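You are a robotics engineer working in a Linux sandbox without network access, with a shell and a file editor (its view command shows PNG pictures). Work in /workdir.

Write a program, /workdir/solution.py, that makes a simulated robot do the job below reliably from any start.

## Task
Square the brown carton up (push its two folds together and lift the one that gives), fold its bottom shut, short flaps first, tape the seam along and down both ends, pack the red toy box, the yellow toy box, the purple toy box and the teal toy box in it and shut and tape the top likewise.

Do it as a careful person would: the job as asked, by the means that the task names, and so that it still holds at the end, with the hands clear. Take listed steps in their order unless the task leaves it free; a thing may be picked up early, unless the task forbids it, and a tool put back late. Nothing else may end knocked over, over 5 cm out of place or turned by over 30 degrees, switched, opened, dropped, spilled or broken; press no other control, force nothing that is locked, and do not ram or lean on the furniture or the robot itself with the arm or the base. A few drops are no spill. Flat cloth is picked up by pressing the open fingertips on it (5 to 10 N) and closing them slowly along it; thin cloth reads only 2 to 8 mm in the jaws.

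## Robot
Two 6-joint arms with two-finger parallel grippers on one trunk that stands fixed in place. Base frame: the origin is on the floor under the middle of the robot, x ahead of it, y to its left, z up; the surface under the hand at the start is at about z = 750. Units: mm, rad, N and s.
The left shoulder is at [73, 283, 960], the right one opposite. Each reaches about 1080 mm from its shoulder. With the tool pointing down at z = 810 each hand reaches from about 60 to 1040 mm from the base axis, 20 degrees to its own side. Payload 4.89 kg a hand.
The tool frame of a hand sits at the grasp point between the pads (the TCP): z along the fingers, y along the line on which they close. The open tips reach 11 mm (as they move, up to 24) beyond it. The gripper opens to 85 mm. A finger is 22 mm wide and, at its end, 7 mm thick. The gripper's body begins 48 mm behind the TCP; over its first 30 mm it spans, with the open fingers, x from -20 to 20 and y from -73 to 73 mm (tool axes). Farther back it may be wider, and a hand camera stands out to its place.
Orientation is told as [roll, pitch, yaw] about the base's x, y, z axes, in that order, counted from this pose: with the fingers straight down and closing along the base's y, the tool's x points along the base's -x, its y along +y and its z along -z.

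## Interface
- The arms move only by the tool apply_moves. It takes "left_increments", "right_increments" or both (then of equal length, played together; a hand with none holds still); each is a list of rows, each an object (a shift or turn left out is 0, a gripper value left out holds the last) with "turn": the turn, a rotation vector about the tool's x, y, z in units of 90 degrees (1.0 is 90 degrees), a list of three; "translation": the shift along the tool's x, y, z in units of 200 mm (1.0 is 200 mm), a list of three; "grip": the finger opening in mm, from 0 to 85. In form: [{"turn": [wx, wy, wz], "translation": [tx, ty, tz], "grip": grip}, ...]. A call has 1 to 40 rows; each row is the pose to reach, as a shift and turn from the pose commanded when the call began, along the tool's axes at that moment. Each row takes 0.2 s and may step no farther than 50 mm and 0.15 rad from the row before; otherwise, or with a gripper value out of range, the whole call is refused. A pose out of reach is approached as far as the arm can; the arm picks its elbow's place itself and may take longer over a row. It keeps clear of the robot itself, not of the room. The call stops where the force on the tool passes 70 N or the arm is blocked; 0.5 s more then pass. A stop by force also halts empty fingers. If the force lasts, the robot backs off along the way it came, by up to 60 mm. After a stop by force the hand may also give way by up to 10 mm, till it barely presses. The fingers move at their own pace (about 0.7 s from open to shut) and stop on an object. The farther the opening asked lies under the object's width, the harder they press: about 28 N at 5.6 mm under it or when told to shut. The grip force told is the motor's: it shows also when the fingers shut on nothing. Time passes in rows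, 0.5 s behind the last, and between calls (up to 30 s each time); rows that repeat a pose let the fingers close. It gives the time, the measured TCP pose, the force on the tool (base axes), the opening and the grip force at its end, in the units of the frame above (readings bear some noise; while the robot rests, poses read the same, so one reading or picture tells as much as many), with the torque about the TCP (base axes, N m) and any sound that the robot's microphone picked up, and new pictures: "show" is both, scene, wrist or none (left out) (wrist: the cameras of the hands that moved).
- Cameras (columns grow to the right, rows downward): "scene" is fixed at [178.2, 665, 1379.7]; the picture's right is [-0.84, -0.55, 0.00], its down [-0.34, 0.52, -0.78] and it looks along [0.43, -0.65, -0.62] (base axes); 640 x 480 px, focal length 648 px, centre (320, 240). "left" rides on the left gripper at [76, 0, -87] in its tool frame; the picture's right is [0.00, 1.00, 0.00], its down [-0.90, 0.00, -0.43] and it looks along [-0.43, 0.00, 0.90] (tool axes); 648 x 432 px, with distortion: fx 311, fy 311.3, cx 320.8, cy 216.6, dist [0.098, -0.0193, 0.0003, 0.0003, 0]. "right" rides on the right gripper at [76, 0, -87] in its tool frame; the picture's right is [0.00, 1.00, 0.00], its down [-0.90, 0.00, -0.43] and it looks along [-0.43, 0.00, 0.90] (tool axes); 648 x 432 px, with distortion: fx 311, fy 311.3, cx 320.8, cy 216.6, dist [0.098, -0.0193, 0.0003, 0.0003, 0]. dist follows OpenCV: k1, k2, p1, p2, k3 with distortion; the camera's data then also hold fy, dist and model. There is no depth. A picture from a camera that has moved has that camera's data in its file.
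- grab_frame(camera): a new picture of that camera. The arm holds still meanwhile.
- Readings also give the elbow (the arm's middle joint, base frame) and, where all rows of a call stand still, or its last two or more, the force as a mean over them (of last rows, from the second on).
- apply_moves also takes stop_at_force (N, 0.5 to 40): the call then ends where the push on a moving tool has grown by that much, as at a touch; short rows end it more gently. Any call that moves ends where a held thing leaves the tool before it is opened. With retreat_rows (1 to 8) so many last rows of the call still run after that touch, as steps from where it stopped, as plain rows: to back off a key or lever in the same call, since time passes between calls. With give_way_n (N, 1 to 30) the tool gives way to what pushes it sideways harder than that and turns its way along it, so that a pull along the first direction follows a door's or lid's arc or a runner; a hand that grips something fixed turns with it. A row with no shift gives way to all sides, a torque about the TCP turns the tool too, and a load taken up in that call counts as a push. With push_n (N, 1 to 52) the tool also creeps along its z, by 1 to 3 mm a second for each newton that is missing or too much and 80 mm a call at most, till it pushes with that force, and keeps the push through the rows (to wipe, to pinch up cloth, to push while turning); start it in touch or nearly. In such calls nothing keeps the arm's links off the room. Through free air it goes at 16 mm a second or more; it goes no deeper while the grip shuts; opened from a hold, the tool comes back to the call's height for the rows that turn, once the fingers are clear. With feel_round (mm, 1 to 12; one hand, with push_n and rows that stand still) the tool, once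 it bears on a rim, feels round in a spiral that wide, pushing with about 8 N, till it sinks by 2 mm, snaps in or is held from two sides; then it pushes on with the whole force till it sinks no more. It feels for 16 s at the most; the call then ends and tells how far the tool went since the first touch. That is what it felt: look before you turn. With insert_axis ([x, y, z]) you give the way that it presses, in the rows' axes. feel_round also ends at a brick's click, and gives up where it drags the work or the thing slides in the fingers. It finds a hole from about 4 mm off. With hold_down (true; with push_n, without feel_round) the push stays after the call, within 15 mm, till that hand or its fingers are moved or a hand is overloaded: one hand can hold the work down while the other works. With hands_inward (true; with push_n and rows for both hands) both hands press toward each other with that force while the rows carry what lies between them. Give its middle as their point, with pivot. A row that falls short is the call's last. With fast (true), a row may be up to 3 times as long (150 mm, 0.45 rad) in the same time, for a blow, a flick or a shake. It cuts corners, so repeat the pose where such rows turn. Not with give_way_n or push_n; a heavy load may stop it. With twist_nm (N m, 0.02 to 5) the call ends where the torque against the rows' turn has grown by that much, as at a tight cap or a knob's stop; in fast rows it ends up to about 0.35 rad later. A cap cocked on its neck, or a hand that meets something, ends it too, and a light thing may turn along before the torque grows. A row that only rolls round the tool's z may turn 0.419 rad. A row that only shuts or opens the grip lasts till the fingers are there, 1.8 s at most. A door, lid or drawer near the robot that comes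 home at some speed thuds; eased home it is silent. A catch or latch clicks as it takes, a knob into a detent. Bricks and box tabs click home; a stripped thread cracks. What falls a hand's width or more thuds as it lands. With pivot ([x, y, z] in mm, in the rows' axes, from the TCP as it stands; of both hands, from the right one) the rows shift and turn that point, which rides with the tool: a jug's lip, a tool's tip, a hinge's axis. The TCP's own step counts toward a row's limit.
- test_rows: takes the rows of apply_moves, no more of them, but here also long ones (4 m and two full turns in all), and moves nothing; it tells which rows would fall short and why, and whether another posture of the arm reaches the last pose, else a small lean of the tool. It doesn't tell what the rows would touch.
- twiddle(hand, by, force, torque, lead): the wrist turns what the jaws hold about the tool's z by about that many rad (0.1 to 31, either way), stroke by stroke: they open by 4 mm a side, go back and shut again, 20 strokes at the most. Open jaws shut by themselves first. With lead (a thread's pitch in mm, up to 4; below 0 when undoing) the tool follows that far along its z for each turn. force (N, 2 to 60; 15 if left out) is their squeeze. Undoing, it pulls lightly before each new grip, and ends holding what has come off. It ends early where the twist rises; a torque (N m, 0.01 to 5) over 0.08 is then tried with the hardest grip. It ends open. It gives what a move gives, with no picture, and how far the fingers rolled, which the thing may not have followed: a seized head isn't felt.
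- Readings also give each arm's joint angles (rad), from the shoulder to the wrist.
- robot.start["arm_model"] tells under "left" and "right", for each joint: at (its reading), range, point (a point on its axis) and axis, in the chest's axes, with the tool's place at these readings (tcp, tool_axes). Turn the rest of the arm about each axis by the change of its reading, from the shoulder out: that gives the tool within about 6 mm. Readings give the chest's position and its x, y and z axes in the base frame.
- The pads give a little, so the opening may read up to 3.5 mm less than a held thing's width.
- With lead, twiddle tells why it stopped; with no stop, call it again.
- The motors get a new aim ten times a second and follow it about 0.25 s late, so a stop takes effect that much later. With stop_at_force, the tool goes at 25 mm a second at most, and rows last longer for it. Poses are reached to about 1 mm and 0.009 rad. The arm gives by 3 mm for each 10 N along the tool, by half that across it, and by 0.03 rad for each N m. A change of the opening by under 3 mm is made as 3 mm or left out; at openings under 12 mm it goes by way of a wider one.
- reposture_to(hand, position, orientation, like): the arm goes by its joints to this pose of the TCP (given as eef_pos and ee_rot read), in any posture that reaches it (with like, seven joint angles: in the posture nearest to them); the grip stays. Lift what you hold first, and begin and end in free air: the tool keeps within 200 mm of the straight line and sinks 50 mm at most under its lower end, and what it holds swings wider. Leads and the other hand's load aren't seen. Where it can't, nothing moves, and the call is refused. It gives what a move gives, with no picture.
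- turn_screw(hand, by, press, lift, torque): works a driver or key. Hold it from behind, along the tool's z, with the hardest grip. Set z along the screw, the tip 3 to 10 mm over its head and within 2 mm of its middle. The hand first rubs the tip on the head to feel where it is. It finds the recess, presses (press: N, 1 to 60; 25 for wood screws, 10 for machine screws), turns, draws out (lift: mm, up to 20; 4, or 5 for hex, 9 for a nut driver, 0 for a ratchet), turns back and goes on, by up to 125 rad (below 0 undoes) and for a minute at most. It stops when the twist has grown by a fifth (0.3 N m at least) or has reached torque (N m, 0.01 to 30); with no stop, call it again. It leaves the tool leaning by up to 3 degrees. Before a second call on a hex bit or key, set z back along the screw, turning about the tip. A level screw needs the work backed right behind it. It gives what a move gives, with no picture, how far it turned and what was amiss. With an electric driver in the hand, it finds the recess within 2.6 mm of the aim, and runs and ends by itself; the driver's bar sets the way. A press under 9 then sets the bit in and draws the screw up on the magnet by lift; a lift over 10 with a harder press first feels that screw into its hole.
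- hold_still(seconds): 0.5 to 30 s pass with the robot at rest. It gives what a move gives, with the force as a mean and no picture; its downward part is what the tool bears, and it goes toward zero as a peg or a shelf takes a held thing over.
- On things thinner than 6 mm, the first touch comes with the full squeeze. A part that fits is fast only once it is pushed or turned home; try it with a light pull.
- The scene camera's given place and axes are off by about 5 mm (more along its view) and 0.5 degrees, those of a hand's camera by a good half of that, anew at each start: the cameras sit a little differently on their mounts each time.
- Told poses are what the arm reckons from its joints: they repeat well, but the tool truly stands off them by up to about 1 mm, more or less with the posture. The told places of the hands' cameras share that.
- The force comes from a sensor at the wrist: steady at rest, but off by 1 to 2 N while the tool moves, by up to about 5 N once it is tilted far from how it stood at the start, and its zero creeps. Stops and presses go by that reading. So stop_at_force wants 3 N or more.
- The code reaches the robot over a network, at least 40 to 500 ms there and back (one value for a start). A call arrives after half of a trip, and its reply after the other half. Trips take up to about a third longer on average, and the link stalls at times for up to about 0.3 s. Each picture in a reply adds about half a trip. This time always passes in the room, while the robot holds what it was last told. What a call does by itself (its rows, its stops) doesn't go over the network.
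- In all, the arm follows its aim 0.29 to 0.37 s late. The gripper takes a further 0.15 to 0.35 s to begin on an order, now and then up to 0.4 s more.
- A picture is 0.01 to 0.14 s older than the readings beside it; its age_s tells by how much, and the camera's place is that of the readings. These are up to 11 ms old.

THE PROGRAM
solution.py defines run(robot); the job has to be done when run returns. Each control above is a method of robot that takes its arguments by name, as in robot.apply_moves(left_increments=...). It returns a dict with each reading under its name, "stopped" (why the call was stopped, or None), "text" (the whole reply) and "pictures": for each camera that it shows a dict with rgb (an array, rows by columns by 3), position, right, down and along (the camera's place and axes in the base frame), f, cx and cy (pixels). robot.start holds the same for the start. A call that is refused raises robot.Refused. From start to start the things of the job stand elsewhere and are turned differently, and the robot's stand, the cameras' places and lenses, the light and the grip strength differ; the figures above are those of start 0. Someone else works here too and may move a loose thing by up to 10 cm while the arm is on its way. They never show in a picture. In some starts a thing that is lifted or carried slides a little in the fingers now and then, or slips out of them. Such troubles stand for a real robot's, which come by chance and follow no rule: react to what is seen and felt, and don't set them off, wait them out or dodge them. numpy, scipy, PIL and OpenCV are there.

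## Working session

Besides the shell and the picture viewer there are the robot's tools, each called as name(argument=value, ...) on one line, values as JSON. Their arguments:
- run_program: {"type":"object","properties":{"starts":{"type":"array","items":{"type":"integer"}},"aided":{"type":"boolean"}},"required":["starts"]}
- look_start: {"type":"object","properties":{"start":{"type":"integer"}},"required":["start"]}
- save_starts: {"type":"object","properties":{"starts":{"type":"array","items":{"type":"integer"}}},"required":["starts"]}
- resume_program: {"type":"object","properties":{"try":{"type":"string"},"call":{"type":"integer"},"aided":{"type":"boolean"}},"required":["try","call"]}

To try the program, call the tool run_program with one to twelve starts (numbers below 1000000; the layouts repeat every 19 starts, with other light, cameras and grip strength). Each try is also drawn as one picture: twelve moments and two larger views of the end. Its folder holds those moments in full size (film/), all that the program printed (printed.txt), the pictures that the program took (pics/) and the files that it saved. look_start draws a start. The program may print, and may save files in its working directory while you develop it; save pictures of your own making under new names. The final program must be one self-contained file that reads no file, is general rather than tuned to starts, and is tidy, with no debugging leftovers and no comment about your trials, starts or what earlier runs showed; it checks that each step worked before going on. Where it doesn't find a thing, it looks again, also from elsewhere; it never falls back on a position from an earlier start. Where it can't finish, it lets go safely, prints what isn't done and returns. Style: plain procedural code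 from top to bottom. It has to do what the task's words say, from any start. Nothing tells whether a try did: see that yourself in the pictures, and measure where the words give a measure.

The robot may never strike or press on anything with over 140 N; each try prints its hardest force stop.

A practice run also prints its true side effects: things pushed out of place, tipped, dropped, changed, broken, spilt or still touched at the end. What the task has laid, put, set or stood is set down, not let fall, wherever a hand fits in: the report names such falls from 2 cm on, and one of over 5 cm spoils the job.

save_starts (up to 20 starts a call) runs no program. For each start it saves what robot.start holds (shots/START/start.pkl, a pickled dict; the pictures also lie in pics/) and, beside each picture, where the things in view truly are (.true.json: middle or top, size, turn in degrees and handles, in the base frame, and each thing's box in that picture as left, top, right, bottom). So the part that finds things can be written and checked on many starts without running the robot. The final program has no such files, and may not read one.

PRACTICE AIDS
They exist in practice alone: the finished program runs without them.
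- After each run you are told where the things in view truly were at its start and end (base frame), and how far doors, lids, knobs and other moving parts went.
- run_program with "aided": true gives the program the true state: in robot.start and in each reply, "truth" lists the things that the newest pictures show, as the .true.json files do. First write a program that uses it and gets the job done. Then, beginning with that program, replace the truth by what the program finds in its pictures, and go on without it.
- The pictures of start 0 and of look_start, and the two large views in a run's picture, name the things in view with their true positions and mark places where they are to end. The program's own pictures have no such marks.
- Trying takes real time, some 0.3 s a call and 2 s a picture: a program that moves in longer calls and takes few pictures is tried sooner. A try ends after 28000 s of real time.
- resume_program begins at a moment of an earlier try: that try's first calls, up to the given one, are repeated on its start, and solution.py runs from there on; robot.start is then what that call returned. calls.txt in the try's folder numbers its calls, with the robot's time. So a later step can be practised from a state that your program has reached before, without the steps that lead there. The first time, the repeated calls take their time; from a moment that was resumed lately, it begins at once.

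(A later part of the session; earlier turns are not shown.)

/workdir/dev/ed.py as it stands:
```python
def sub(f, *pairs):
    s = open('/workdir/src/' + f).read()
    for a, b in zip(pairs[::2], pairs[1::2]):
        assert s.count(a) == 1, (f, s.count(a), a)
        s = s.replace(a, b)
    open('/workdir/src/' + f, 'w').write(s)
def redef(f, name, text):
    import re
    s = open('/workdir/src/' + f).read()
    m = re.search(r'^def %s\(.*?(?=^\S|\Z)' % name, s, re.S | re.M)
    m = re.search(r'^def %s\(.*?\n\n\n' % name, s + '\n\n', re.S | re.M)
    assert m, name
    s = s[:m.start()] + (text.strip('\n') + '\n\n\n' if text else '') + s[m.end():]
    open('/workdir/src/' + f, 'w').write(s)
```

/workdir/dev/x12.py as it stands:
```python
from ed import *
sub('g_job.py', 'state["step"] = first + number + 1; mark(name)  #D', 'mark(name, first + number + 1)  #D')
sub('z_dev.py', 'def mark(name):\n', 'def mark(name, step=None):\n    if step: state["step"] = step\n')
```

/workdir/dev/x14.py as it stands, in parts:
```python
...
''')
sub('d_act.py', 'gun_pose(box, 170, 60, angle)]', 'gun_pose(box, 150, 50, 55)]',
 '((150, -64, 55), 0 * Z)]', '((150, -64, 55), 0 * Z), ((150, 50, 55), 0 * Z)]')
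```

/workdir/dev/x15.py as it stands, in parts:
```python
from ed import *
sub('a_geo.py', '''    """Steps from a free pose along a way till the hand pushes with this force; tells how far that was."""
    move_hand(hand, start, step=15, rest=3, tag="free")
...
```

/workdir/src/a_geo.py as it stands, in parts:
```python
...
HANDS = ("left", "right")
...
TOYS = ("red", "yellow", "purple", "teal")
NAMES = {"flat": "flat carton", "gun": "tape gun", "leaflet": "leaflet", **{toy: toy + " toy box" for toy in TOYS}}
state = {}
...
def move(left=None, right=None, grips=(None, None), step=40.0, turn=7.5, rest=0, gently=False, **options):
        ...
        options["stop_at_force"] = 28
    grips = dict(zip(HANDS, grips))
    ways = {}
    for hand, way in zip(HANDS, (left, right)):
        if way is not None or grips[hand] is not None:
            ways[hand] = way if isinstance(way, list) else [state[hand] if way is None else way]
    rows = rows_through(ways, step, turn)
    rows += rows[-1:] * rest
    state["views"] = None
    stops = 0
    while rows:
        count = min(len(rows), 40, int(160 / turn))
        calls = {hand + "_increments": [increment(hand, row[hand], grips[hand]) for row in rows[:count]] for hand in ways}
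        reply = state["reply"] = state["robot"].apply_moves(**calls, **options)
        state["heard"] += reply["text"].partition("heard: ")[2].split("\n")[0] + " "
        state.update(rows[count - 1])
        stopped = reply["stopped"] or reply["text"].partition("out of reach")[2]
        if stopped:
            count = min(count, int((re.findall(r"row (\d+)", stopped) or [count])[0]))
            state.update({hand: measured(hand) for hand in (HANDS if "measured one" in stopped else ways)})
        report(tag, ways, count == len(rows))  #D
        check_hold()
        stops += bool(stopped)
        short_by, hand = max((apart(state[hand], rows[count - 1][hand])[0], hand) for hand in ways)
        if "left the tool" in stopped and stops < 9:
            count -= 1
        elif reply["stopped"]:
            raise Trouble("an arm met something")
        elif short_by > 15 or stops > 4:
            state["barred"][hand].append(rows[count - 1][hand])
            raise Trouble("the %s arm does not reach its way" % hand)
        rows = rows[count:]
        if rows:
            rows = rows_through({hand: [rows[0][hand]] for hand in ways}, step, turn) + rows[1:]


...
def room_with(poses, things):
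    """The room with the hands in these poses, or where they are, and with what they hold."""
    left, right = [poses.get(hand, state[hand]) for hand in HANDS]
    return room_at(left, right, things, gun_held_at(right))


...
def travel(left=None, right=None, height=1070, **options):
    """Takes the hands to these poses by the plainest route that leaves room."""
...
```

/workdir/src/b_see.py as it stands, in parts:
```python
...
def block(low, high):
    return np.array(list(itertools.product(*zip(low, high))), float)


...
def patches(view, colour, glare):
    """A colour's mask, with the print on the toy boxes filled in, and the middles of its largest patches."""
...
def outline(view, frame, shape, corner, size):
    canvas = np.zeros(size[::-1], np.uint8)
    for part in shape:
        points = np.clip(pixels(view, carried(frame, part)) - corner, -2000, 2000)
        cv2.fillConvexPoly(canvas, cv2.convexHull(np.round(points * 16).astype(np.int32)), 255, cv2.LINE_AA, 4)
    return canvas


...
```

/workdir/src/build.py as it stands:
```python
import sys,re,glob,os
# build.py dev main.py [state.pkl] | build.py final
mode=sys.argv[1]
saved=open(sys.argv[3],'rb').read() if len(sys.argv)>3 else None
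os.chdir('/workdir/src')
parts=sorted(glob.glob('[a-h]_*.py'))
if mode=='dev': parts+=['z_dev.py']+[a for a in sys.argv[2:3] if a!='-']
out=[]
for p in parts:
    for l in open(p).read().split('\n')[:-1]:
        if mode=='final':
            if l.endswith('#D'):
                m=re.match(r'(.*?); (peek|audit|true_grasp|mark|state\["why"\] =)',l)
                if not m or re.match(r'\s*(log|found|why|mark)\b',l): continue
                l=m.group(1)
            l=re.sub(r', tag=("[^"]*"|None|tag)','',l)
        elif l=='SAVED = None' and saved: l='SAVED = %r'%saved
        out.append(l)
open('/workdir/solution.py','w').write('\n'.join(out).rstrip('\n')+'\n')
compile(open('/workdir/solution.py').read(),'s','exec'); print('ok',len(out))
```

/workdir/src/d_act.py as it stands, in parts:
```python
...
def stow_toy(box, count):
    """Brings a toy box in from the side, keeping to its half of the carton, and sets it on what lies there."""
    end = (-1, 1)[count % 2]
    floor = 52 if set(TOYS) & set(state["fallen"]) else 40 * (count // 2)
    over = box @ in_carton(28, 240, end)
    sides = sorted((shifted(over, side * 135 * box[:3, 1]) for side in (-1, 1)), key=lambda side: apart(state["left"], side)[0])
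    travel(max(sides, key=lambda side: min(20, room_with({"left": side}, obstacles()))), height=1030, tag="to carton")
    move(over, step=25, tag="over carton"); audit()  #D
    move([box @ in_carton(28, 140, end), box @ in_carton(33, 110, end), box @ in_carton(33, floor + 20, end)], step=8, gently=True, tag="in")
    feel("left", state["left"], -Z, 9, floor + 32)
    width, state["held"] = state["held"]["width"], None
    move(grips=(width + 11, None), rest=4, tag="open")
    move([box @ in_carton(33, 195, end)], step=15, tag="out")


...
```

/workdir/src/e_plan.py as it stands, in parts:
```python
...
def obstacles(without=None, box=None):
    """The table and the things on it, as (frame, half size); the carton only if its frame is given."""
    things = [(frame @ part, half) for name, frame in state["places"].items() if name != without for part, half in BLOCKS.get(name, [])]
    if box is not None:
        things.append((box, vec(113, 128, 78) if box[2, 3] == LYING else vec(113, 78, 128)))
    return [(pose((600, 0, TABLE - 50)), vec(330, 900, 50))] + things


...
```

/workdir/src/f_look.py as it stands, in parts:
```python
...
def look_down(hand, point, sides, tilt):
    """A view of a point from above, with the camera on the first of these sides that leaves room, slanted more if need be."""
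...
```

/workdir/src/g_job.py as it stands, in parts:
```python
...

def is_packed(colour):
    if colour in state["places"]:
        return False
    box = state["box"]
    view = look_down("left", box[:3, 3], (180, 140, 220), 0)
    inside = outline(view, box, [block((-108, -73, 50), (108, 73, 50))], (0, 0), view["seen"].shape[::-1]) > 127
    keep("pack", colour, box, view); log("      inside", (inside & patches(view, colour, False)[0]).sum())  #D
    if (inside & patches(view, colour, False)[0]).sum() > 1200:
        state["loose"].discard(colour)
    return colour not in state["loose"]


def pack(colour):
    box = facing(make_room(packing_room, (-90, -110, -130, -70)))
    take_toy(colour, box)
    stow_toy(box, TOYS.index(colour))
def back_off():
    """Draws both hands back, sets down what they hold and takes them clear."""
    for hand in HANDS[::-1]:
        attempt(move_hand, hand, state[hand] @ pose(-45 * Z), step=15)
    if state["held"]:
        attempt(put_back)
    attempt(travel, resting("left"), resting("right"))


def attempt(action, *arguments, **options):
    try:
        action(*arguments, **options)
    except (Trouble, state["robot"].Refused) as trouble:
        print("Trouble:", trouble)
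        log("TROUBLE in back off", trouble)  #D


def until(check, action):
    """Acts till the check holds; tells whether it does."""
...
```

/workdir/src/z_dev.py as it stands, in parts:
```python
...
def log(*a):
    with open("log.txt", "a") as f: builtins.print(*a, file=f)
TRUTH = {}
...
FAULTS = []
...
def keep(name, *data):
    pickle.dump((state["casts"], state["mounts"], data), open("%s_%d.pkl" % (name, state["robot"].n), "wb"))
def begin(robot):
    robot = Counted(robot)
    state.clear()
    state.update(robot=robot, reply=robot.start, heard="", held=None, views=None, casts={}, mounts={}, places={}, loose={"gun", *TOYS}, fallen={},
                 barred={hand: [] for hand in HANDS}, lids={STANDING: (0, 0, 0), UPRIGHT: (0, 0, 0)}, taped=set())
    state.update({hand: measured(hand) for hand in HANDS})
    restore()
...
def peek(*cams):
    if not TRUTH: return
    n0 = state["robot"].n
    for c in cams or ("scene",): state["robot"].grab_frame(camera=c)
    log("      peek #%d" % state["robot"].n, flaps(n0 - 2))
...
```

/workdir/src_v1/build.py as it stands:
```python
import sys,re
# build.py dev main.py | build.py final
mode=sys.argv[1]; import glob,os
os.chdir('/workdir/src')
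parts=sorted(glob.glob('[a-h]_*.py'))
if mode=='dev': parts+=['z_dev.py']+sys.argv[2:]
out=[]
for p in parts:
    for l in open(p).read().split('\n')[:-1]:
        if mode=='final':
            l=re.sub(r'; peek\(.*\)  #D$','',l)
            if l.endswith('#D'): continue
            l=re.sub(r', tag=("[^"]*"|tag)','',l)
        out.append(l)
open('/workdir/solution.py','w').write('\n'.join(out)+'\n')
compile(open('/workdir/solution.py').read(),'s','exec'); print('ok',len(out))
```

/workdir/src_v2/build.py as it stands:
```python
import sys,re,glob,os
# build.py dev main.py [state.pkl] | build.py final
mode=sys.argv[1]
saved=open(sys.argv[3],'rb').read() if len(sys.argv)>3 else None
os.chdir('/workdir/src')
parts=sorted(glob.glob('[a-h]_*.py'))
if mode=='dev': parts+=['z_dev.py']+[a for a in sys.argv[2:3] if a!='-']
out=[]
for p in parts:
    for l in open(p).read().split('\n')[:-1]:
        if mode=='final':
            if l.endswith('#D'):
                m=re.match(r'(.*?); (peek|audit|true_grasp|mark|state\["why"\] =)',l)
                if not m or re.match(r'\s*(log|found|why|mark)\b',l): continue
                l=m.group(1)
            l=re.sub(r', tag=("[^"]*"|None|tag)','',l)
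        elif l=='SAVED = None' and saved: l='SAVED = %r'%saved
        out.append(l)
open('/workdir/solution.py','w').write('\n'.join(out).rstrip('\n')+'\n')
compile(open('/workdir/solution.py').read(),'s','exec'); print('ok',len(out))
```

```bash
cd /workdir; sed -n 100,195p runs/076_start46/log.txt | cut -c1-220
```

```text
#435 t908 look at carton | L 252,3,1004 e2/0.5 F-2,-1,-2 w85 | R 389,-366,1003 F-0,-1,1 w85
      carton 0 0.97/736
      audit #437 box err [-2.6  1.2  0. ] -0.3 bB=89 lB=89 rB=89 bW=90 lW=89 rW=89
      here 20
      best 25 [ 370.7 -163.2  803. ] -70
#438 t916 look down | L 371,147,1070 F-0,-0,-0 w85 | R 320,-579,1120 F0,0,1 w85
      found yellow 0.95 391,147,169 err 3.8,0.6,0.0
#441 t922 over toy | L 394,165,850 F-0,-1,0 w72
      found yellow 0.94 388,147,169 err 0.9,1.2,-0.4
#444 t928 down | L 398,164,796 F-0,-0,-1 w72 STOP row 6 (left hand): touch; the commanded pose now lies on the row's line, as far along as the tool got
TROUBLE an arm met something
      peek #447 bB=89 fB=89 lB=89 rB=89 bW=90 lW=89 rW=89
#448 t929  | R 320,-579,1165 F1,-1,0 w85
#449 t931  | L 396,165,842 F0,-0,-1 w72
#451 t937  | L 321,579,1121 F-0,-1,-1 w72 | R 320,-580,1121 F0,-1,1 w85
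#452 t940 lookout | L 393,169,1156 F-1,0,-1 w85 | R 393,-400,1155 F0,-1,0 w85
#456 t947 look at carton | L 253,3,1003 F-0,-1,-2 w85 | R 390,-365,1004 F0,-1,2 w85
      carton 0 0.97/740
      audit #458 box err [-2.1  1.2  0. ] -0.4 bB=89 lB=89 rB=89 bW=90 lW=89 rW=89
      here 20
      best 25 [ 370.9 -163.6  803. ] -70
#459 t954 look down | L 371,146,1070 F-1,-0,-1 w85 | R 320,-580,1120 F-0,-0,1 w85
      found yellow 0.95 391,146,170 err 3.3,1.2,0.6
#462 t961 over toy | L 395,166,850 F-1,-0,-1 w72
      found yellow 0.95 391,146,172 err 3.0,0.9,3.3
#465 t966 down | L 395,166,780 F-1,-1,0 w72
#466 t969 shut | L 395,166,781 F-1,-0,0 w51
#467 t970 lift | L 394,166,810 F0,0,-2 w51
INJECTED at [497.8, -118.0, 1029.7]
#469 t977 to carton | L 498,-118,1030 F-0,-0,-1 w45 STOP row 17: the held thing left the tool; [sync]
TROUBLE the yellow toy box slipped out of the fingers
      peek #472 bB=89 fB=89 lB=89 rB=89 bW=90 lW=89 rW=89
#473 t979  | R 320,-579,1165 F0,-0,0 w85
#474 t980  | L 498,-118,1074 F-1,0,-1 w45
#476 t986  | L 322,581,1120 e2/0.2 F-0,-0,-1 w45 | R 320,-580,1120 F1,-1,1 w85
#478 t993 look down | L 412,-164,1095 F0,1,-1 w85 | R 320,-580,1120 F0,-0,0 w85
      inside 0
#480 t995 look down | L 478,-118,1069 F-0,-0,-1 w85 | R 320,-580,1120 F0,-1,0 w85
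      found yellow 0.97 474,-79,35 err 1.8,1.3,0.8
#482 t997 look down | L 454,-78,1070 F-0,-1,-1 w85 | R 320,-580,1120 F0,-1,0 w85
      found yellow 0.96 474,-79,34 err 1.8,1.2,-0.3
#484 t1000 lookout | L 392,170,1154 F-0,-1,-1 w85 | R 392,-400,1154 F0,-1,0 w85
#488 t1007 look at carton | L 254,4,1002 F-0,-1,-2 w85 | R 390,-367,1002 F1,-1,2 w85
      carton 0 0.97/739
      audit #490 box err [-2.6  1.   0. ] -0.4 bB=89 lB=89 rB=89 bW=90 lW=89 rW=89
      here 0
      best 21 [ 367.6 -288.6  803. ] -110
#492 t1016 beside | L 318,-1,862 F-1,-1,-3 w0 | R 434,-321,862 F0,-1,1 w0
      audit #495 box err [-2.6  1.   0. ] -0.4 bB=89 lB=89 rB=89 bW=90 lW=89 rW=89
#496 t1020 near | L 328,-28,812 F-2,-2,-2 w0 | R 424,-294,812 F1,-1,0 w0
#497 t1022 squeeze | L 331,-35,812 e3/0.3 F-4,6,-2 w0 | R 422,-288,812 e3/0.6 F2,-9,0 w0
#498 t1026 turn | L 419,-165,822 e3/0.5 F1,6,-2 w0 | R 327,-417,822 e3/0.5 F-2,-8,1 w0
#499 t1028 set down | L 420,-165,813 e3/0.4 F1,4,1 w0 | R 327,-416,812 e2/0.5 F-2,-8,2 w0
#500 t1029 loose | L 422,-159,813 F-1,-2,-2 w0 | R 324,-423,812 F1,-2,2 w0
#501 t1030 free | L 432,-130,863 F-1,-1,-2 w0 | R 314,-451,862 F1,-1,1 w0
#503 t1037 look at carton | L 386,-85,1002 F-0,-1,-1 w85 | R 298,-480,1003 F1,-1,2 w85
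      carton 0 0.97/745
      audit #505 box err [-2.9  0.5  0. ] -0.2 bB=89 rB=89 bW=90 lW=89 rW=89
#506 t1042 look down | L 454,-79,1069 F-0,0,-0 w85 | R 321,-580,1120 F0,-0,0 w85
      found yellow 0.97 474,-79,34 err 2.2,1.4,-0.2
#508 t1046 over toy | L 464,-61,850 F-1,-0,-0 w72
      found yellow 0.96 473,-80,34 err 1.4,-0.1,-0.3
#511 t1052 down | L 464,-61,780 F-0,-0,-0 w72
#512 t1055 shut | L 464,-62,780 F-1,0,1 w51
#513 t1056 lift | L 464,-61,810 F-1,0,-2 w51
      route 1 room -22 of -24 to carton
#514 t1060 to carton | L 483,-338,1027 F0,0,-1 w51 TXT left hand out of reach, approached as far as the arm can: row 16 (row 16: joint 3 at its end (1 is at the shoulder); short by 19.0 mm and 0.0 rad)
TROUBLE the left arm does not reach its way
      peek #517 fB=89 lB=89 rB=89 bW=90 lW=89 rW=89
#518 t1062  | R 321,-580,1165 F0,-1,1 w85
#519 t1063  | L 482,-336,1034 F-0,0,-2 w51 TXT left hand out of reach, approached as far as the arm can: row 1 (row 1: joint 3 at its end (1 is at the shoulder); short by 8.0 mm and 0.0 rad)
#520 t1064  | L 482,-336,1038 F-1,0,-2 w51 TXT left hand out of reach, approached as far as the arm can: row 1 (row 1: joint 3 at its end (1 is at the shoulder); short by 8.0 mm and 0.0 rad)
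#521 t1064  | L 482,-336,1041 F-0,-0,-2 w51 TXT left hand out of reach, approached as far as the arm can: row 1 (row 1: joint 3 at its end (1 is at the shoulder); short by 7.0 mm and 0.0 rad)
#522 t1065  | L 481,-335,1044 F0,0,-2 w51 TXT left hand out of reach, approached as far as the arm can: row 1 (row 1: joint 3 at its end (1 is at the shoulder); short by 6.0 mm and 0.0 rad)
#523 t1066  | L 481,-335,1046 F-0,0,-2 w51 TXT left hand out of reach, approached as far as the arm can: row 1 (row 1: joint 3 at its end (1 is at the shoulder); short by 12.0 mm and 0.017 rad)
TROUBLE in back off the left arm does not reach its way
      route 1 room -37 of -39 other away
#524 t1068 other away | R 320,-580,1120 F0,-1,1 w85
      route 1 room -19 of -39 over place
#525 t1073 over place | L 463,-61,1019 F-0,-0,-1 w40 STOP row 22 (left hand): the held thing left the tool; [sync] TXT heard: thud
TROUBLE in back off the yellow toy box slipped out of the fingers
#527 t1079  | L 320,580,1120 F-1,-0,-1 w45 | R 320,-580,1120 F0,-1,0 w85
#529 t1086 look down | L 404,-262,1095 F-0,-0,-1 w85 | R 320,-580,1120 F0,-1,0 w85
      inside 0
#531 t1089 look down | L 443,-61,1070 F-0,-0,-1 w85 | R 320,-580,1120 F0,-1,0 w85
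      found yellow 0.97 474,-75,33 err 1.9,1.1,-0.5
#533 t1091 look down | L 453,-75,1069 F0,0,-0 w85 | R 320,-580,1120 F-0,-1,0 w85
      found yellow 0.97 474,-75,33 err 1.7,1.4,-0.5
#535 t1094 lookout | L 392,170,1154 F-0,-0,-0 w85 | R 392,-400,1155 F-0,-1,0 w85
#539 t1100 look at carton | L 380,-85,1003 F-0,-1,-2 w85 | R 312,-483,1003 F0,-1,1 w85
      carton 0 0.97/749
      audit #541 box err [-3.1  0.8  0. ] -0.4 bB=89 lB=89 rB=89 bW=90 lW=89 rW=89
      here 34
#542 t1105 look down | L 454,-75,1070 F-1,0,-1 w85 | R 320,-580,1120 F0,-1,1 w85
      found yellow 0.96 474,-75,32 err 1.9,1.4,-0.5
#544 t1110 over toy | L 463,-58,850 F-1,0,-0 w72
```

```bash
cd /workdir/dev; cat > x16.py <<'EOF'
from ed import *
sub('a_geo.py',
'''    state["views"] = None
    stops = 0
''','''    state["views"] = state["way back"] = None
    stops, passed = 0, [{hand: state[hand] for hand in ways}]
''',
'''        stops += bool(stopped)
''','''        stops, passed = stops + bool(stopped), passed + rows[:count - 1]
''',
'''            state["barred"][hand].append(rows[count - 1][hand])
''','''            state["barred"][hand].append(rows[count - 1][hand])
            state["way back"] = {hand: [row[hand] for row in passed[:-4:-1]] for hand in ways}
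''')
sub('g_job.py',
'''    for hand in HANDS[::-1]:
        attempt(move_hand''','''    if state.get("way back"):
        attempt(move, **state["way back"], step=15)
    for hand in HANDS[::-1]:
        attempt(move_hand''')
sub('d_act.py',
'''    travel(max(sides, key=lambda side: min(20, room_with({"left": side}, obstacles()))), height=1030, tag="to carton")
''','''    entry = max(sides + [over], key=lambda option: min(12, room_with({"left": option}, obstacles())))
    travel(entry, height=1030, tag="to carton")
''')
EOF
python3 x16.py; cd ../src; cat > t5.py <<'EOF'
def run(robot):
    begin(robot)
    FAULTS.extend(PLAN)
    for toy in TOYS:
        log("RESULT", toy, until(partial(is_packed, toy), partial(pack, toy)))
    peek("scene", "left")
    for toy in TOYS: log(TRUTH[NAMES[toy]])
PLAN = [("red", "to carton", 0.35), ("red", "to carton", 0.7), ("yellow", "to carton", 0.5), ("yellow", "to carton", 0.9), ("purple", "to carton", 0.6), ("purple", "over carton", 0.2), ("teal", "to carton", 0.45), ("teal", "over carton", 0.35)]
EOF
python3 build.py dev t5.py ../runs/075_start46/state_282.pkl
```

```text
ok 1802
```

resume_program(try="075_start46", call=282, aided=true)

```text
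start 46: the program ran to its end; ended at 1649 s after 580 calls; force stops 0; side effects: toy box purple was dropped, not set down; toy box red was dropped, not set down; toy box teal was dropped, not set down; toy box yellow was dropped, not set down; picture: runs/077_start46/film.png
truly, at the start (base frame, mm): red toy box middle [555.0, 46.0, 770.0], turned 6.0 degrees; brown carton inside top [342.0, -110.0, 828.0], turned -90.0 degrees; purple toy box middle [438.0, 100.0, 770.0], turned 4.0 degrees; teal toy box middle [506.0, 238.0, 770.0], turned -137.0 degrees; leaflet middle [721.0, -185.0, 883.0], turned -90.0 degrees; brown carton back top flap middle [476.0, -260.0, 761.0], turned to 0.0 degrees (shut 90.0, open 0.0); brown carton right top flap middle [472.0, -295.0, 754.0], turned to -0.0 degrees (shut 90.0, open 0.0); brown carton front top flap middle [476.0, -110.0, 752.0], turned to 0.0 degrees (shut 90.0, open 0.0); brown carton left top flap middle [472.0, -75.0, 758.0], turned to 0.0 degrees (shut 90.0, open 0.0); brown carton back wall middle [387.0, -260.0, 761.0], turned to 178.0 degrees (shut 90.0, open 0.0); brown carton right wall middle [387.0, -295.0, 754.0], turned to 2.0 degrees (shut 90.0, open 0.0); brown carton left wall middle [387.0, -75.0, 758.0], turned to 2.0 degrees (shut 90.0, open 0.0); brown carton back bottom flap middle [298.0, -260.0, 761.0], turned to 0.0 degrees (shut 90.0, open 0.0); brown carton right bottom flap middle [302.0, -295.0, 754.0], turned to -0.0 degrees (shut 90.0, open 0.0); red tape gun middle [416.0, -521.0, 779.0], turned 10.0 degrees; brown carton front bottom flap middle [298.0, -110.0, 752.0], turned to 0.0 degrees (shut 90.0, open 0.0)
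truly, at the end (base frame, mm): brown carton middle [559.0, -2.0, 802.0], turned -70.0 degrees; red toy box middle [471.0, 20.0, 777.0], turned -160.0 degrees; brown carton inside top [487.0, -29.0, 758.0], turned -70.0 degrees; yellow toy box middle [505.0, -76.0, 777.0], turned 21.0 degrees; purple toy box middle [470.0, 22.0, 817.0], turned -160.0 degrees; teal toy box middle [507.0, -77.0, 817.0], turned 21.0 degrees; brown carton front top flap middle [558.0, -2.0, 891.0], turned to 1.3 degrees (shut 90.0, open 0.0); brown carton right top flap middle [527.0, -134.0, 888.0], turned to -0.0 degrees (shut 90.0, open 0.0); brown carton back top flap middle [416.0, -57.0, 892.0], turned to 0.7 degrees (shut 90.0, open 0.0); brown carton left top flap middle [448.0, 75.0, 888.0], turned to 0.0 degrees (shut 90.0, open 0.0); brown carton right wall middle [526.0, -134.0, 803.0], turned to 89.4 degrees (shut 90.0, open 0.0); brown carton back wall middle [416.0, -57.0, 803.0], turned to 90.6 degrees (shut 90.0, open 0.0); brown carton left wall middle [448.0, 75.0, 803.0], turned to 89.4 degrees (shut 90.0, open 0.0); brown carton front bottom flap middle [523.0, -15.0, 752.0], turned to 89.8 degrees (shut 90.0, open 0.0); brown carton right bottom flap middle [513.0, -99.0, 756.0], turned to 89.7 degrees (shut 90.0, open 0.0); brown carton back bottom flap middle [451.0, -44.0, 752.0], turned to 89.8 degrees (shut 90.0, open 0.0)
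truly, parts that move: brown carton back top flap turns from 90 (shut) to 0 (open) degrees: 0 at the start, 0 to 0.7 on the way, 0.7 at the end; brown carton right top flap turns from 90 (shut) to 0 (open) degrees: -0 at the start, -0 to -0 on the way, -0 at the end; brown carton front top flap turns from 90 (shut) to 0 (open) degrees: 0 at the start, 0 to 1.4 on the way, 1.3 at the end; brown carton left top flap turns from 90 (shut) to 0 (open) degrees: 0 at the start, 0 to 0 on the way, 0 at the end; brown carton back wall turns from 90 (shut) to 0 (open) degrees: 178 at the start, 90.6 to 178 on the way, 90.6 at the end; brown carton right wall turns from 90 (shut) to 0 (open) degrees: 2 at the start, 2 to 89.4 on the way, 89.4 at the end; brown carton left wall turns from 90 (shut) to 0 (open) degrees: 2 at the start, 2 to 89.4 on the way, 89.4 at the end; brown carton back bottom flap turns from 90 (shut) to 0 (open) degrees: 0 at the start, 0 to 89.9 on the way, 89.8 at the end
Trouble: the red toy box slipped out of the fingers
Trouble: the red toy box slipped out of the fingers
Trouble: the yellow toy box slipped out of the fingers
Trouble: the yellow toy box slipped out of the fingers
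Trouble: the yellow toy box is nowhere to be seen
Trouble: the purple toy box slipped out of the fingers
Trouble: the purple toy box slipped out of the fingers
Trouble: the purple toy box slipped out of the fingers
Trouble: the teal toy box slipped out of the fingers
Trouble: the teal toy box slipped out of the fingers
```

```bash
cd /workdir; L=$(grep -n "nowhere" runs/077_start46/log.txt | head -1 | cut -d: -f1); sed -n "$((L-22)),$((L+14))p" runs/077_start46/log.txt | cut -c1-150; grep -n "INJECTED" runs/077_start46/log.txt
```

```text
      best 22 [ 447.6 -208.6  803. ] -110
#550 t1114 beside | L 331,125,865 F-1,-1,-2 w0 | R 333,-216,865 e2/0.3 F1,-1,2 w0
      audit #553 box err [-2.8  1.1  0. ] -0.4 bB=89 rB=89 bW=90 lW=89 rW=89
#554 t1118 near | L 331,96,815 F-1,-1,-3 w0 | R 333,-187,814 F1,-2,1 w0
#555 t1120 squeeze | L 331,88,815 e3/0.5 F-1,8,-2 w0 | R 334,-179,815 e4/0.3 F0,-11,1 w0
#556 t1125 turn | L 496,-83,824 e3/0.3 F2,7,-3 w0 | R 406,-336,825 e3/0.1 F-3,-9,2 w0
#557 t1126 set down | L 496,-84,815 e3/0.2 F2,6,2 w0 | R 407,-336,815 e4/0.1 F-3,-10,3 w0
#558 t1127 loose | L 497,-78,814 F-1,-1,-2 w0 | R 404,-342,814 F1,-1,2 w0
#559 t1129 free | L 508,-49,864 F-0,-1,-2 w0 | R 393,-370,865 F1,-1,2 w0
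#561 t1135 look at carton | L 464,-6,1002 F-0,-1,-2 w85 | R 379,-400,1003 F0,-1,1 w85
      carton 0 0.97/751
      audit #563 box err [-2.5  1.1  0. ] -0.2 bB=89 rB=89 bW=90 lW=89 rW=89 MOVED yellow -98.1,158.6,19.4
#564 t1140 look down | L 312,-97,1070 F0,1,-1 w85 | R 320,-581,1120 F1,0,0 w85
      found yellow 0.36 206,217,4 err -225.0,472.1,23.3
#566 t1143 lookout | L 392,170,1155 F-1,-0,-1 w85 | R 393,-401,1156 F-0,-1,0 w85
      found yellow 0.77 431,-249,155 err -0.1,6.0,-5.9
#570 t1148 lookout | L 632,150,1155 F-0,0,-0 w85 | R 714,-382,1156 e3/0.2 F-0,-1,-0 w85
      found yellow 0.25 521,843,160 err 90.4,1098.0,-0.8
#574 t1152 lookout | L 312,379,1156 F-0,0,-1 w85 | R 392,-641,1155 F0,-1,0 w85
      found yellow 0.24 452,440,20 
#578 t1156 lookout | L 332,20,1156 F-0,1,-0 w85 | R 534,-331,1156 e2/0.3 F-0,-1,0 w85
      found yellow 0.45 450,-269,-1 err 18.6,-13.7,18.5
TROUBLE the yellow toy box is nowhere to be seen
      peek #584 fB=89 rB=89 bW=90 lW=89 rW=89
#585 t1159  | R 535,-331,1201 e2/0.2 F-0,-2,-1 w85
#586 t1160  | L 334,20,1201 F0,-0,-1 w85
#587 t1165  | L 319,579,1122 e2/0.4 F-0,-0,-1 w85 | R 320,-580,1120 F0,-1,0 w85
#589 t1171 look down | L 481,-180,1095 F-0,0,-1 w85 | R 320,-580,1120 F0,-1,0 w85
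      inside 1527
RESULT yellow True
#591 t1174 lookout | L 392,170,1156 F0,0,-1 w85 | R 393,-401,1156 F0,-2,0 w85
#595 t1180 look at carton | L 466,-3,1003 F-0,-1,-1 w85 | R 380,-399,1003 F1,-1,1 w85
      carton 0 0.97/750
      audit #597 box err [-2.7  1.1  0. ] -0.2 bB=89 lB=89 rB=89 bW=90 lW=89 rW=89
      here 45
#598 t1185 look down | L 419,98,1070 F-0,-0,-0 w85 | R 320,-580,1120 F0,-0,0 w85
      found purple 0.94 442,100,7 err 1.6,1.1,0.8
13:INJECTED at [553.0, 60.9, 1030.7]
38:INJECTED at [555.4, 35.2, 1030.1]
86:INJECTED at [379.2, 129.1, 1029.6]
111:INJECTED at [496.7, -115.3, 1030.7]
209:INJECTED at [403.0, 35.5, 1030.9]
235:INJECTED at [352.5, -141.2, 1026.2]
319:INJECTED at [464.4, 142.7, 1029.3]
345:INJECTED at [418.3, -193.4, 1026.4]
```

```bash
cd /workdir; sed -n 108,160p runs/077_start46/log.txt | cut -c1-150
```

```text
#445 t929 down | L 374,188,780 F-1,-0,0 w72
#446 t932 shut | L 374,188,781 F-1,-0,1 w51
#447 t933 lift | L 374,188,810 F-1,-0,-2 w51
INJECTED at [496.7, -115.3, 1030.7]
#449 t940 to carton | L 497,-115,1031 F-1,1,-0 w45 STOP row 17: the held thing left the tool; [sync]
TROUBLE the yellow toy box slipped out of the fingers
      peek #452 bB=89 fB=89 lB=89 rB=89 bW=90 lW=89 rW=89
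#453 t942  | R 320,-580,1165 F0,-1,0 w85
#454 t943  | L 496,-115,1076 F0,0,-1 w45
#456 t949  | L 319,580,1121 F-0,-1,-1 w45 | R 320,-581,1120 F0,-1,1 w85
#458 t955 look down | L 412,-163,1095 F1,0,-1 w85 | R 320,-581,1120 F0,-1,0 w85
      inside 0
#460 t958 look down | L 477,-116,1069 F-0,-0,-1 w85 | R 320,-581,1120 F0,-1,1 w85
      found yellow 0.97 470,-86,15 err 1.0,0.5,-0.3
#462 t960 look down | L 450,-87,1070 F1,-1,-1 w85 | R 320,-581,1120 F0,-1,0 w85
      found yellow 0.92 471,-86,17 err 2.1,1.5,1.8
#464 t963 lookout | L 392,170,1156 F0,-0,-1 w85 | R 393,-401,1155 F0,-1,0 w85
#468 t969 look at carton | L 252,3,1004 F-0,-1,-2 w85 | R 391,-367,1003 F0,-0,1 w85
      carton 0 0.97/735
      audit #470 box err [-2.4  1.   0. ] -0.3 bB=89 lB=89 rB=89 bW=90 lW=89 rW=89
      here -9
      best 19 [327.6 -48.6 803. ] -90
#472 t979 beside | L 315,-2,863 F-1,-2,-1 w0 | R 436,-321,863 F0,-0,1 w0
      audit #475 box err [-2.4  1.   0. ] -0.3 bB=89 lB=89 rB=89 bW=90 lW=89 rW=89
#476 t982 near | L 325,-29,813 F-1,-1,-2 w0 | R 426,-294,813 F0,-1,0 w0
#477 t984 squeeze | L 329,-36,813 e2/0.4 F-4,5,-2 w0 | R 424,-287,814 e4/0.3 F2,-8,0 w0
#478 t988 turn | L 332,86,824 e3/0.3 F-1,7,-3 w0 | R 335,-182,824 e3/0.3 F0,-10,1 w0
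#479 t990 set down | L 333,85,813 e3/0.3 F-0,9,1 w0 | R 336,-182,813 e4/0.2 F1,-13,1 w0
#480 t991 loose | L 332,92,813 F-2,-2,-2 w0 | R 335,-188,813 e2/0.5 F0,-1,2 w0
#481 t993 free | L 332,122,863 F-1,-1,-2 w0 | R 335,-219,864 e2/0.4 F0,-1,1 w0
#483 t999 look at carton | L 274,149,1003 F-0,-1,-1 w85 | R 329,-252,1003 F1,-1,1 w85
      carton 0 0.97/752
      audit #485 box err [-2.8  1.1  0. ] -0.4 bB=89 rB=89 bW=90 lW=89 rW=89
#486 t1004 look down | L 451,-86,1070 F-0,1,-0 w85 | R 320,-581,1120 F0,-0,0 w85
      found yellow 0.94 472,-85,14 err 2.7,1.5,-1.0
#489 t1011 over toy | L 476,-105,850 F-0,-0,-1 w72
      found yellow 0.93 469,-86,15 err 0.3,0.6,-0.3
#492 t1016 down | L 475,-105,780 F-0,0,-0 w72
#493 t1018 shut | L 475,-105,780 F-0,-0,-0 w51
#494 t1020 lift | L 475,-105,810 F-1,-0,-2 w51
#496 t1028 to carton | L 463,-74,1026 F0,-0,-1 w51
#497 t1030 over carton | L 328,-73,1027 F-0,0,-0 w51
      audit #500 box err [-2.8  1.1  0. ] -0.4 bB=89 fB=89 lB=89 rB=89 bW=90 lW=89 rW=89
#502 t1039 in | L 328,-78,858 F-0,0,-1 w51
#503 t1040 free | L 328,-78,859 F-0,0,-2 w51
      felt 8.8 at 74.4
#534 t1083 open | L 328,-79,787 e4/0.3 F-1,-0,-0 w62
#535 t1086 out | L 328,-79,982 F-0,0,-1 w62
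#536 t1091 look down | L 370,-46,1096 F-0,-0,-1 w85 | R 320,-581,1120 F0,-1,0 w85
      inside 264
#538 t1093 look down | L 477,-115,1070 F-1,-1,-1 w85 | R 320,-581,1120 F-0,-1,0 w85
      found yellow 0.96 326,-97,0 err -2.3,0.2,-0.8
#540 t1096 look down | L 306,-97,1071 F-0,0,-1 w85 | R 320,-581,1120 F1,-0,0 w85
```

```bash
cd /workdir; ls runs/077_start46/ | head -40; ls runs/077_start46/pics | sed -n '1,400p' | grep -n "png" | awk -F: '{print $2}' | tr '\n' ' ' | cut -c1-200; grep -h "inside" runs/07[45]*/log.txt | awk '{print $2}' | sort -n | tr '\n' ' '
```

```text
calls.txt
film
film.png
log.txt
pack_308.pkl
pack_339.pkl
pack_400.pkl
pack_427.pkl
pack_459.pkl
pack_537.pkl
pack_590.pkl
pack_616.pkl
pack_649.pkl
pack_694.pkl
pack_740.pkl
pack_766.pkl
pack_798.pkl
pack_860.pkl
pics
printed.txt
solution.py
329_right.png 331_scene.png 332_left.png 333_right.png 335_left.png 336_right.png 338_left.png 341_left.png 347_scene.png 348_left.png 349_right.png 355_left.png 357_left.png 359_left.png 361_scene.pn
0 0 1655 1735 2263 2323 2366 2387 2428 2430 2458 2577 2579 2582 2613 2632 2636 2643 2648 2648 2666 2740 2744 2774 2775 2778 2804 2813 2851 2855 2876 2902 2937 2958 2989 3004 3041 3068 3072 3074 3083 3131 3144 3167 3213 3301 3329 3345 3355 3388 3397 3428 3449 3464 3479 3533 3541 3688 3696 3742 3762 3864 3900 3903 3966 3999 4016 4342 4946 5113 
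```

View /workdir/runs/077_start46/pics/537_left.png

```text
The path /workdir/runs/077_start46/pics/537_left.png does not exist. Please provide a valid path.
```

```bash
cd /workdir; ls runs/077_start46/pics | grep png | awk -F_ '$1>=525 && $1<=600' | tr '\n' ' '; cat dev/mont.py
```

```text
532_left.png 533_right.png 535_left.png 539_left.png 547_scene.png 548_left.png 549_right.png 587_left.png 589_left.png 591_left.png 593_scene.png 594_left.png 595_right.png 597_left.png 598_right.png import sys,glob
from PIL import Image, ImageDraw
# mont.py out cols scale files...
out,cols,sc=sys.argv[1],int(sys.argv[2]),float(sys.argv[3])
fs=sys.argv[4:]
ims=[Image.open(f).convert('RGB') for f in fs]
w=int(max(i.width for i in ims)*sc);h=int(max(i.height for i in ims)*sc)
W=Image.new('RGB',(w*cols,h*((len(ims)+cols-1)//cols)))
for k,(i,f) in enumerate(zip(ims,fs)):
    i=i.resize((int(i.width*sc),int(i.height*sc)),Image.LANCZOS)
    ImageDraw.Draw(i).text((3,3),f.split('/')[-1],fill=(255,255,0))
    W.paste(i,((k%cols)*w,(k//cols)*h))
W.save('/workdir/view/'+out+'.png')
```

```bash
cd /workdir; python3 dev/mont.py a 2 0.8 runs/077_start46/pics/587_left.png runs/077_start46/pics/589_left.png
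```

```text
(no output)
```

View /workdir/view/a.png

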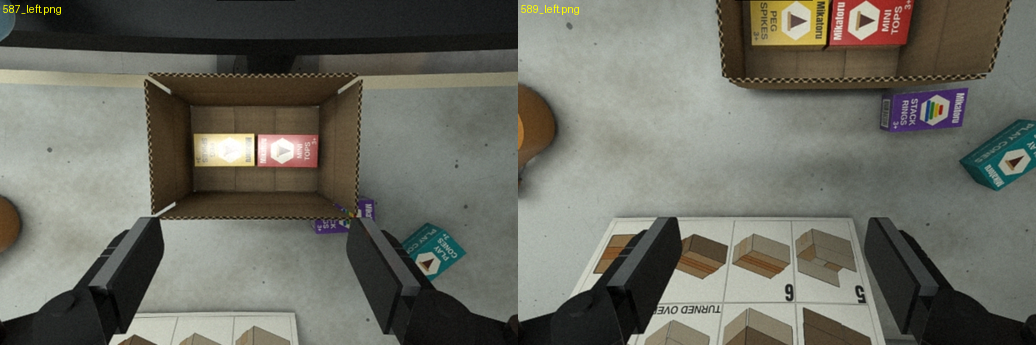

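```bash
cd /workdir/dev; cat > x17.py <<'EOF'
from ed import *
redef('g_job.py', 'is_packed', '''
def is_packed(colour):
    """Looks for a toy box in the carton, from several sides, as the light may glare on it."""
    if colour in state["places"]:
        return False
    box = state["box"]
    for tilt, sides in ((0, (180, 140, 220)), (15, (180, 140, 220)), (15, (90, 130, 270))):
        view = look_down("left", box[:3, 3], sides, tilt)
        inside = outline(view, box, [block((-108, -73, 50), (108, 73, 50))], (0, 0), view["seen"].shape[::-1]) > 127
        keep("pack", colour, box, view); log("      inside", (inside & patches(view, colour, False)[0]).sum())  #D
        if (inside & patches(view, colour, False)[0]).sum() > 1200:
            state["loose"].discard(colour)
            return True
    return False
''')
EOF
python3 x17.py; cd ../src; python3 build.py dev -
```

```text
ok 1797
```

run_program(starts=[52,53,54,55,56,57,58,59,60,61,62,63])

```text
start 52: the program ran to its end; ended at 1348 s after 621 calls; force stops 0; side effects: none; picture: runs/078_start52/film.png
truly, at the start (base frame, mm): brown carton middle [537.0, -260.0, 752.0], turned -90.0 degrees; red toy box middle [452.0, -73.0, 770.0], turned -14.0 degrees; brown carton inside top [493.0, -260.0, 828.0], turned -90.0 degrees; yellow toy box middle [466.0, 83.0, 770.0], turned 56.0 degrees; purple toy box middle [697.0, -98.0, 770.0], turned -178.0 degrees; teal toy box middle [618.0, 134.0, 770.0], turned 141.0 degrees; brown carton back top flap middle [626.0, -410.0, 761.0], turned to 0.0 degrees (shut 90.0, open 0.0); brown carton back wall middle [537.0, -410.0, 761.0], turned to 178.0 degrees (shut 90.0, open 0.0); brown carton front top flap middle [626.0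, -260.0, 752.0], turned to 0.0 degrees (shut 90.0, open 0.0); brown carton right top flap middle [622.0, -445.0, 754.0], turned to -0.0 degrees (shut 90.0, open 0.0); brown carton right wall middle [537.0, -445.0, 754.0], turned to 2.0 degrees (shut 90.0, open 0.0); brown carton left top flap middle [622.0, -225.0, 758.0], turned to 0.0 degrees (shut 90.0, open 0.0); brown carton left wall middle [537.0, -225.0, 758.0], turned to 2.0 degrees (shut 90.0, open 0.0); brown carton back bottom flap middle [448.0, -410.0, 761.0], turned to 0.0 degrees (shut 90.0, open 0.0); brown carton right bottom flap middle [452.0, -445.0, 754.0], turned to -0.0 degrees (shut 90.0, open 0.0); brown carton front bottom flap middle [448.0, -260.0, 752.0], turned to 0.0 degrees (shut 90.0, open 0.0)
truly, at the end (base frame, mm): brown carton middle [611.0, -377.0, 802.0], turned -122.0 degrees; brown carton right top flap middle [507.0, -399.0, 849.0], turned to 89.7 degrees (shut 90.0, open 0.0); brown carton right wall middle [487.0, -432.0, 802.0], turned to 90.2 degrees (shut 90.0, open 0.0); brown carton back top flap middle [512.0, -316.0, 853.0], turned to 90.0 degrees (shut 90.0, open 0.0); brown carton front top flap middle [578.0, -357.0, 853.0], turned to 90.0 degrees (shut 90.0, open 0.0)
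truly, parts that move: brown carton back top flap turns from 90 (shut) to 0 (open) degrees: 0 at the start, 0 to 90.1 on the way, 90 at the end; brown carton back wall turns from 90 (shut) to 0 (open) degrees: 178 at the start, 45 to 178 on the way, 89.8 at the end; brown carton front top flap turns from 90 (shut) to 0 (open) degrees: 0 at the start, -0.3 to 90.1 on the way, 90 at the end; brown carton right top flap turns from 90 (shut) to 0 (open) degrees: -0 at the start, -0 to 89.8 on the way, 89.7 at the end; brown carton right wall turns from 90 (shut) to 0 (open) degrees: 2 at the start, 2 to 135 on the way, 90.2 at the end; brown carton left top flap turns from 90 (shut) to 0 (open) degrees: 0 at the start, 0 to 89.9 on the way, 89.7 at the end; brown carton left wall turns from 90 (shut) to 0 (open) degrees: 2 at the start, 2 to 135 on the way, 90.2 at the end; brown carton back bottom flap turns from 90 (shut) to 0 (open) degrees: 0 at the start, 0 to 90.3 on the way, 90 at the end
Done: find the things on the table
Done: square the carton up
Done: stand it bottom up
Done: fold its bottom shut
Done: tape its bottom
Done: put the tape gun back
Done: turn the carton over
Done: pack the red toy box
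Done: pack the yellow toy box
Done: pack the purple toy box
Trouble: the fingers missed the teal toy box
Done: pack the teal toy box
Done: fold its top shut
Done: tape its top
Done: put the tape gun back

start 53: the program ran to its end; ended at 1331 s after 603 calls; force stops 0; side effects: none; picture: runs/078_start53/film.png
truly, at the start (base frame, mm): brown carton middle [497.0, -259.0, 752.0], turned -55.0 degrees; red toy box middle [469.0, 94.0, 770.0], turned -107.0 degrees; brown carton inside top [460.0, -285.0, 828.0], turned -55.0 degrees; yellow toy box middle [451.0, -46.0, 770.0], turned -155.0 degrees; purple toy box middle [642.0, -26.0, 770.0], turned -106.0 degrees; teal toy box middle [595.0, 115.0, 770.0], turned 86.0 degrees; brown carton back wall middle [582.0, -383.0, 761.0], turned to 178.0 degrees (shut 90.0, open 0.0); brown carton back bottom flap middle [509.0, -433.0, 761.0], turned to 0.0 degrees (shut 90.0, open 0.0); brown carton back top flap middle [655.0, -332.0, 761.0], turned to 0.0 degrees (shut 90.0, open 0.0); brown carton right bottom flap middle [532.0, -460.0, 754.0], turned to -0.0 degrees (shut 90.0, open 0.0); brown carton front bottom flap middle [424.0, -310.0, 752.0], turned to 0.0 degrees (shut 90.0, open 0.0); brown carton left wall middle [477.0, -230.0, 758.0], turned to 2.0 degrees (shut 90.0, open 0.0); brown carton front top flap middle [570.0, -209.0, 752.0], turned to 0.0 degrees (shut 90.0, open 0.0); red tape gun middle [516.0, -621.0, 779.0], turned 10.0 degrees; brown carton left bottom flap middle [407.0, -279.0, 758.0], turned to 0.0 degrees (shut 90.0, open 0.0); brown carton left top flap middle [547.0, -182.0, 758.0], turned to 0.0 degrees (shut 90.0, open 0.0)
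truly, at the end (base frame, mm): brown carton middle [606.0, -380.0, 802.0], turned -131.0 degrees; brown carton right top flap middle [500.0, -384.0, 849.0], turned to 89.7 degrees (shut 90.0, open 0.0); brown carton right wall middle [475.0, -413.0, 802.0], turned to 90.5 degrees (shut 90.0, open 0.0); red tape gun middle [530.0, -618.0, 779.0], turned 9.0 degrees; brown carton back top flap middle [520.0, -302.0, 853.0], turned to 89.9 degrees (shut 90.0, open 0.0); brown carton front top flap middle [577.0, -354.0, 853.0], turned to 90.0 degrees (shut 90.0, open 0.0)
truly, parts that move: brown carton back wall turns from 90 (shut) to 0 (open) degrees: 178 at the start, 45 to 178 on the way, 89.5 at the end; brown carton back bottom flap turns from 90 (shut) to 0 (open) degrees: 0 at the start, 0 to 90.3 on the way, 90 at the end; brown carton back top flap turns from 90 (shut) to 0 (open) degrees: 0 at the start, 0 to 90.3 on the way, 89.9 at the end; brown carton right bottom flap turns from 90 (shut) to 0 (open) degrees: -0 at the start, -0 to 91.1 on the way, 89.7 at the end; brown carton front bottom flap turns from 90 (shut) to 0 (open) degrees: 0 at the start, 0 to 90.3 on the way, 90 at the end; brown carton left wall turns from 90 (shut) to 0 (open) degrees: 2 at the start, 2 to 135 on the way, 90.5 at the end; brown carton front top flap turns from 90 (shut) to 0 (open) degrees: 0 at the start, -0.1 to 90.3 on the way, 90 at the end; brown carton left bottom flap turns from 90 (shut) to 0 (open) degrees: 0 at the start, 0 to 90.9 on the way, 89.7 at the end
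Done: find the things on the table
Done: square the carton up
Done: stand it bottom up
Done: fold its bottom shut
Done: tape its bottom
Done: put the tape gun back
Done: turn the carton over
Done: pack the red toy box
Done: pack the yellow toy box
Done: pack the purple toy box
Done: pack the teal toy box
Done: fold its top shut
Done: tape its top
Done: put the tape gun back

start 54: the program ran to its end; ended at 1452 s after 642 calls; force stops 0; side effects: none; picture: runs/078_start54/film.png
truly, at the start (base frame, mm): brown carton middle [737.0, -164.0, 752.0], turned -41.0 degrees; red toy box middle [537.0, -128.0, 770.0], turned -35.0 degrees; brown carton inside top [708.0, -198.0, 828.0], turned -41.0 degrees; yellow toy box middle [397.0, 3.0, 770.0], turned 156.0 degrees; purple toy box middle [622.0, 18.0, 770.0], turned -15.0 degrees; teal toy box middle [719.0, 171.0, 770.0], turned 132.0 degrees; brown carton left bottom flap middle [655.0, -205.0, 758.0], turned to 0.0 degrees (shut 90.0, open 0.0); brown carton front bottom flap middle [678.0, -231.0, 752.0], turned to 0.0 degrees (shut 90.0, open 0.0); brown carton left top flap middle [767.0, -77.0, 758.0], turned to 0.0 degrees (shut 90.0, open 0.0); brown carton back bottom flap middle [791.0, -330.0, 761.0], turned to 0.0 degrees (shut 90.0, open 0.0); leaflet middle [993.0, 66.0, 883.0], turned -42.0 degrees; brown carton front top flap middle [796.0, -97.0, 752.0], turned to 0.0 degrees (shut 90.0, open 0.0); brown carton left wall middle [711.0, -141.0, 758.0], turned to 2.0 degrees (shut 90.0, open 0.0); brown carton back wall middle [850.0, -263.0, 761.0], turned to 178.0 degrees (shut 90.0, open 0.0)
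truly, at the end (base frame, mm): brown carton middle [740.0, -52.0, 802.0], turned -43.0 degrees
truly, parts that move: brown carton left bottom flap turns from 90 (shut) to 0 (open) degrees: 0 at the start, 0 to 91.2 on the way, 89.7 at the end; brown carton front bottom flap turns from 90 (shut) to 0 (open) degrees: 0 at the start, 0 to 90.3 on the way, 89.8 at the end; brown carton left top flap turns from 90 (shut) to 0 (open) degrees: 0 at the start, 0 to 90 on the way, 89.9 at the end; brown carton back bottom flap turns from 90 (shut) to 0 (open) degrees: 0 at the start, 0 to 90.3 on the way, 90 at the end; brown carton front top flap turns from 90 (shut) to 0 (open) degrees: 0 at the start, -0.3 to 90.3 on the way, 90.2 at the end; brown carton left wall turns from 90 (shut) to 0 (open) degrees: 2 at the start, 2 to 135 on the way, 90.1 at the end; brown carton back wall turns from 90 (shut) to 0 (open) degrees: 178 at the start, 45 to 178 on the way, 89.9 at the end; brown carton back top flap turns from 90 (shut) to 0 (open) degrees: 0 at the start, 0 to 90.3 on the way, 89.7 at the end
Done: find the things on the table
Done: square the carton up
Done: stand it bottom up
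Done: fold its bottom shut
Done: tape its bottom
Done: put the tape gun back
Done: turn the carton over
Done: pack the red toy box
Done: pack the yellow toy box
Done: pack the purple toy box
Done: pack the teal toy box
Done: fold its top shut
Done: tape its top
Done: put the tape gun back

start 55: the program ran to its end; ended at 1443 s after 593 calls; force stops 0; side effects: none; picture: runs/078_start55/film.png
truly, at the start (base frame, mm): brown carton middle [503.0, -231.0, 752.0], turned -96.0 degrees; red toy box middle [506.0, -50.0, 770.0], turned 77.0 degrees; brown carton inside top [458.0, -227.0, 828.0], turned -96.0 degrees; yellow toy box middle [446.0, 60.0, 770.0], turned 70.0 degrees; purple toy box middle [580.0, 76.0, 770.0], turned 98.0 degrees; teal toy box middle [665.0, 220.0, 770.0], turned -146.0 degrees; brown carton back top flap middle [576.0, -389.0, 761.0], turned to 0.0 degrees (shut 90.0, open 0.0); brown carton right top flap middle [568.0, -424.0, 754.0], turned to -0.0 degrees (shut 90.0, open 0.0); brown carton back wall middle [487.0, -380.0, 761.0], turned to 178.0 degrees (shut 90.0, open 0.0); leaflet middle [843.0, -226.0, 883.0], turned -97.0 degrees; brown carton right wall middle [484.0, -415.0, 754.0], turned to 2.0 degrees (shut 90.0, open 0.0); brown carton front top flap middle [591.0, -240.0, 752.0], turned to 0.0 degrees (shut 90.0, open 0.0); red tape gun middle [566.0, -621.0, 779.0], turned 10.0 degrees; brown carton left top flap middle [591.0, -205.0, 758.0], turned to 0.0 degrees (shut 90.0, open 0.0); brown carton left wall middle [506.0, -196.0, 758.0], turned to 2.0 degrees (shut 90.0, open 0.0); brown carton back bottom flap middle [399.0, -371.0, 761.0], turned to 0.0 degrees (shut 90.0,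 open 0.0)
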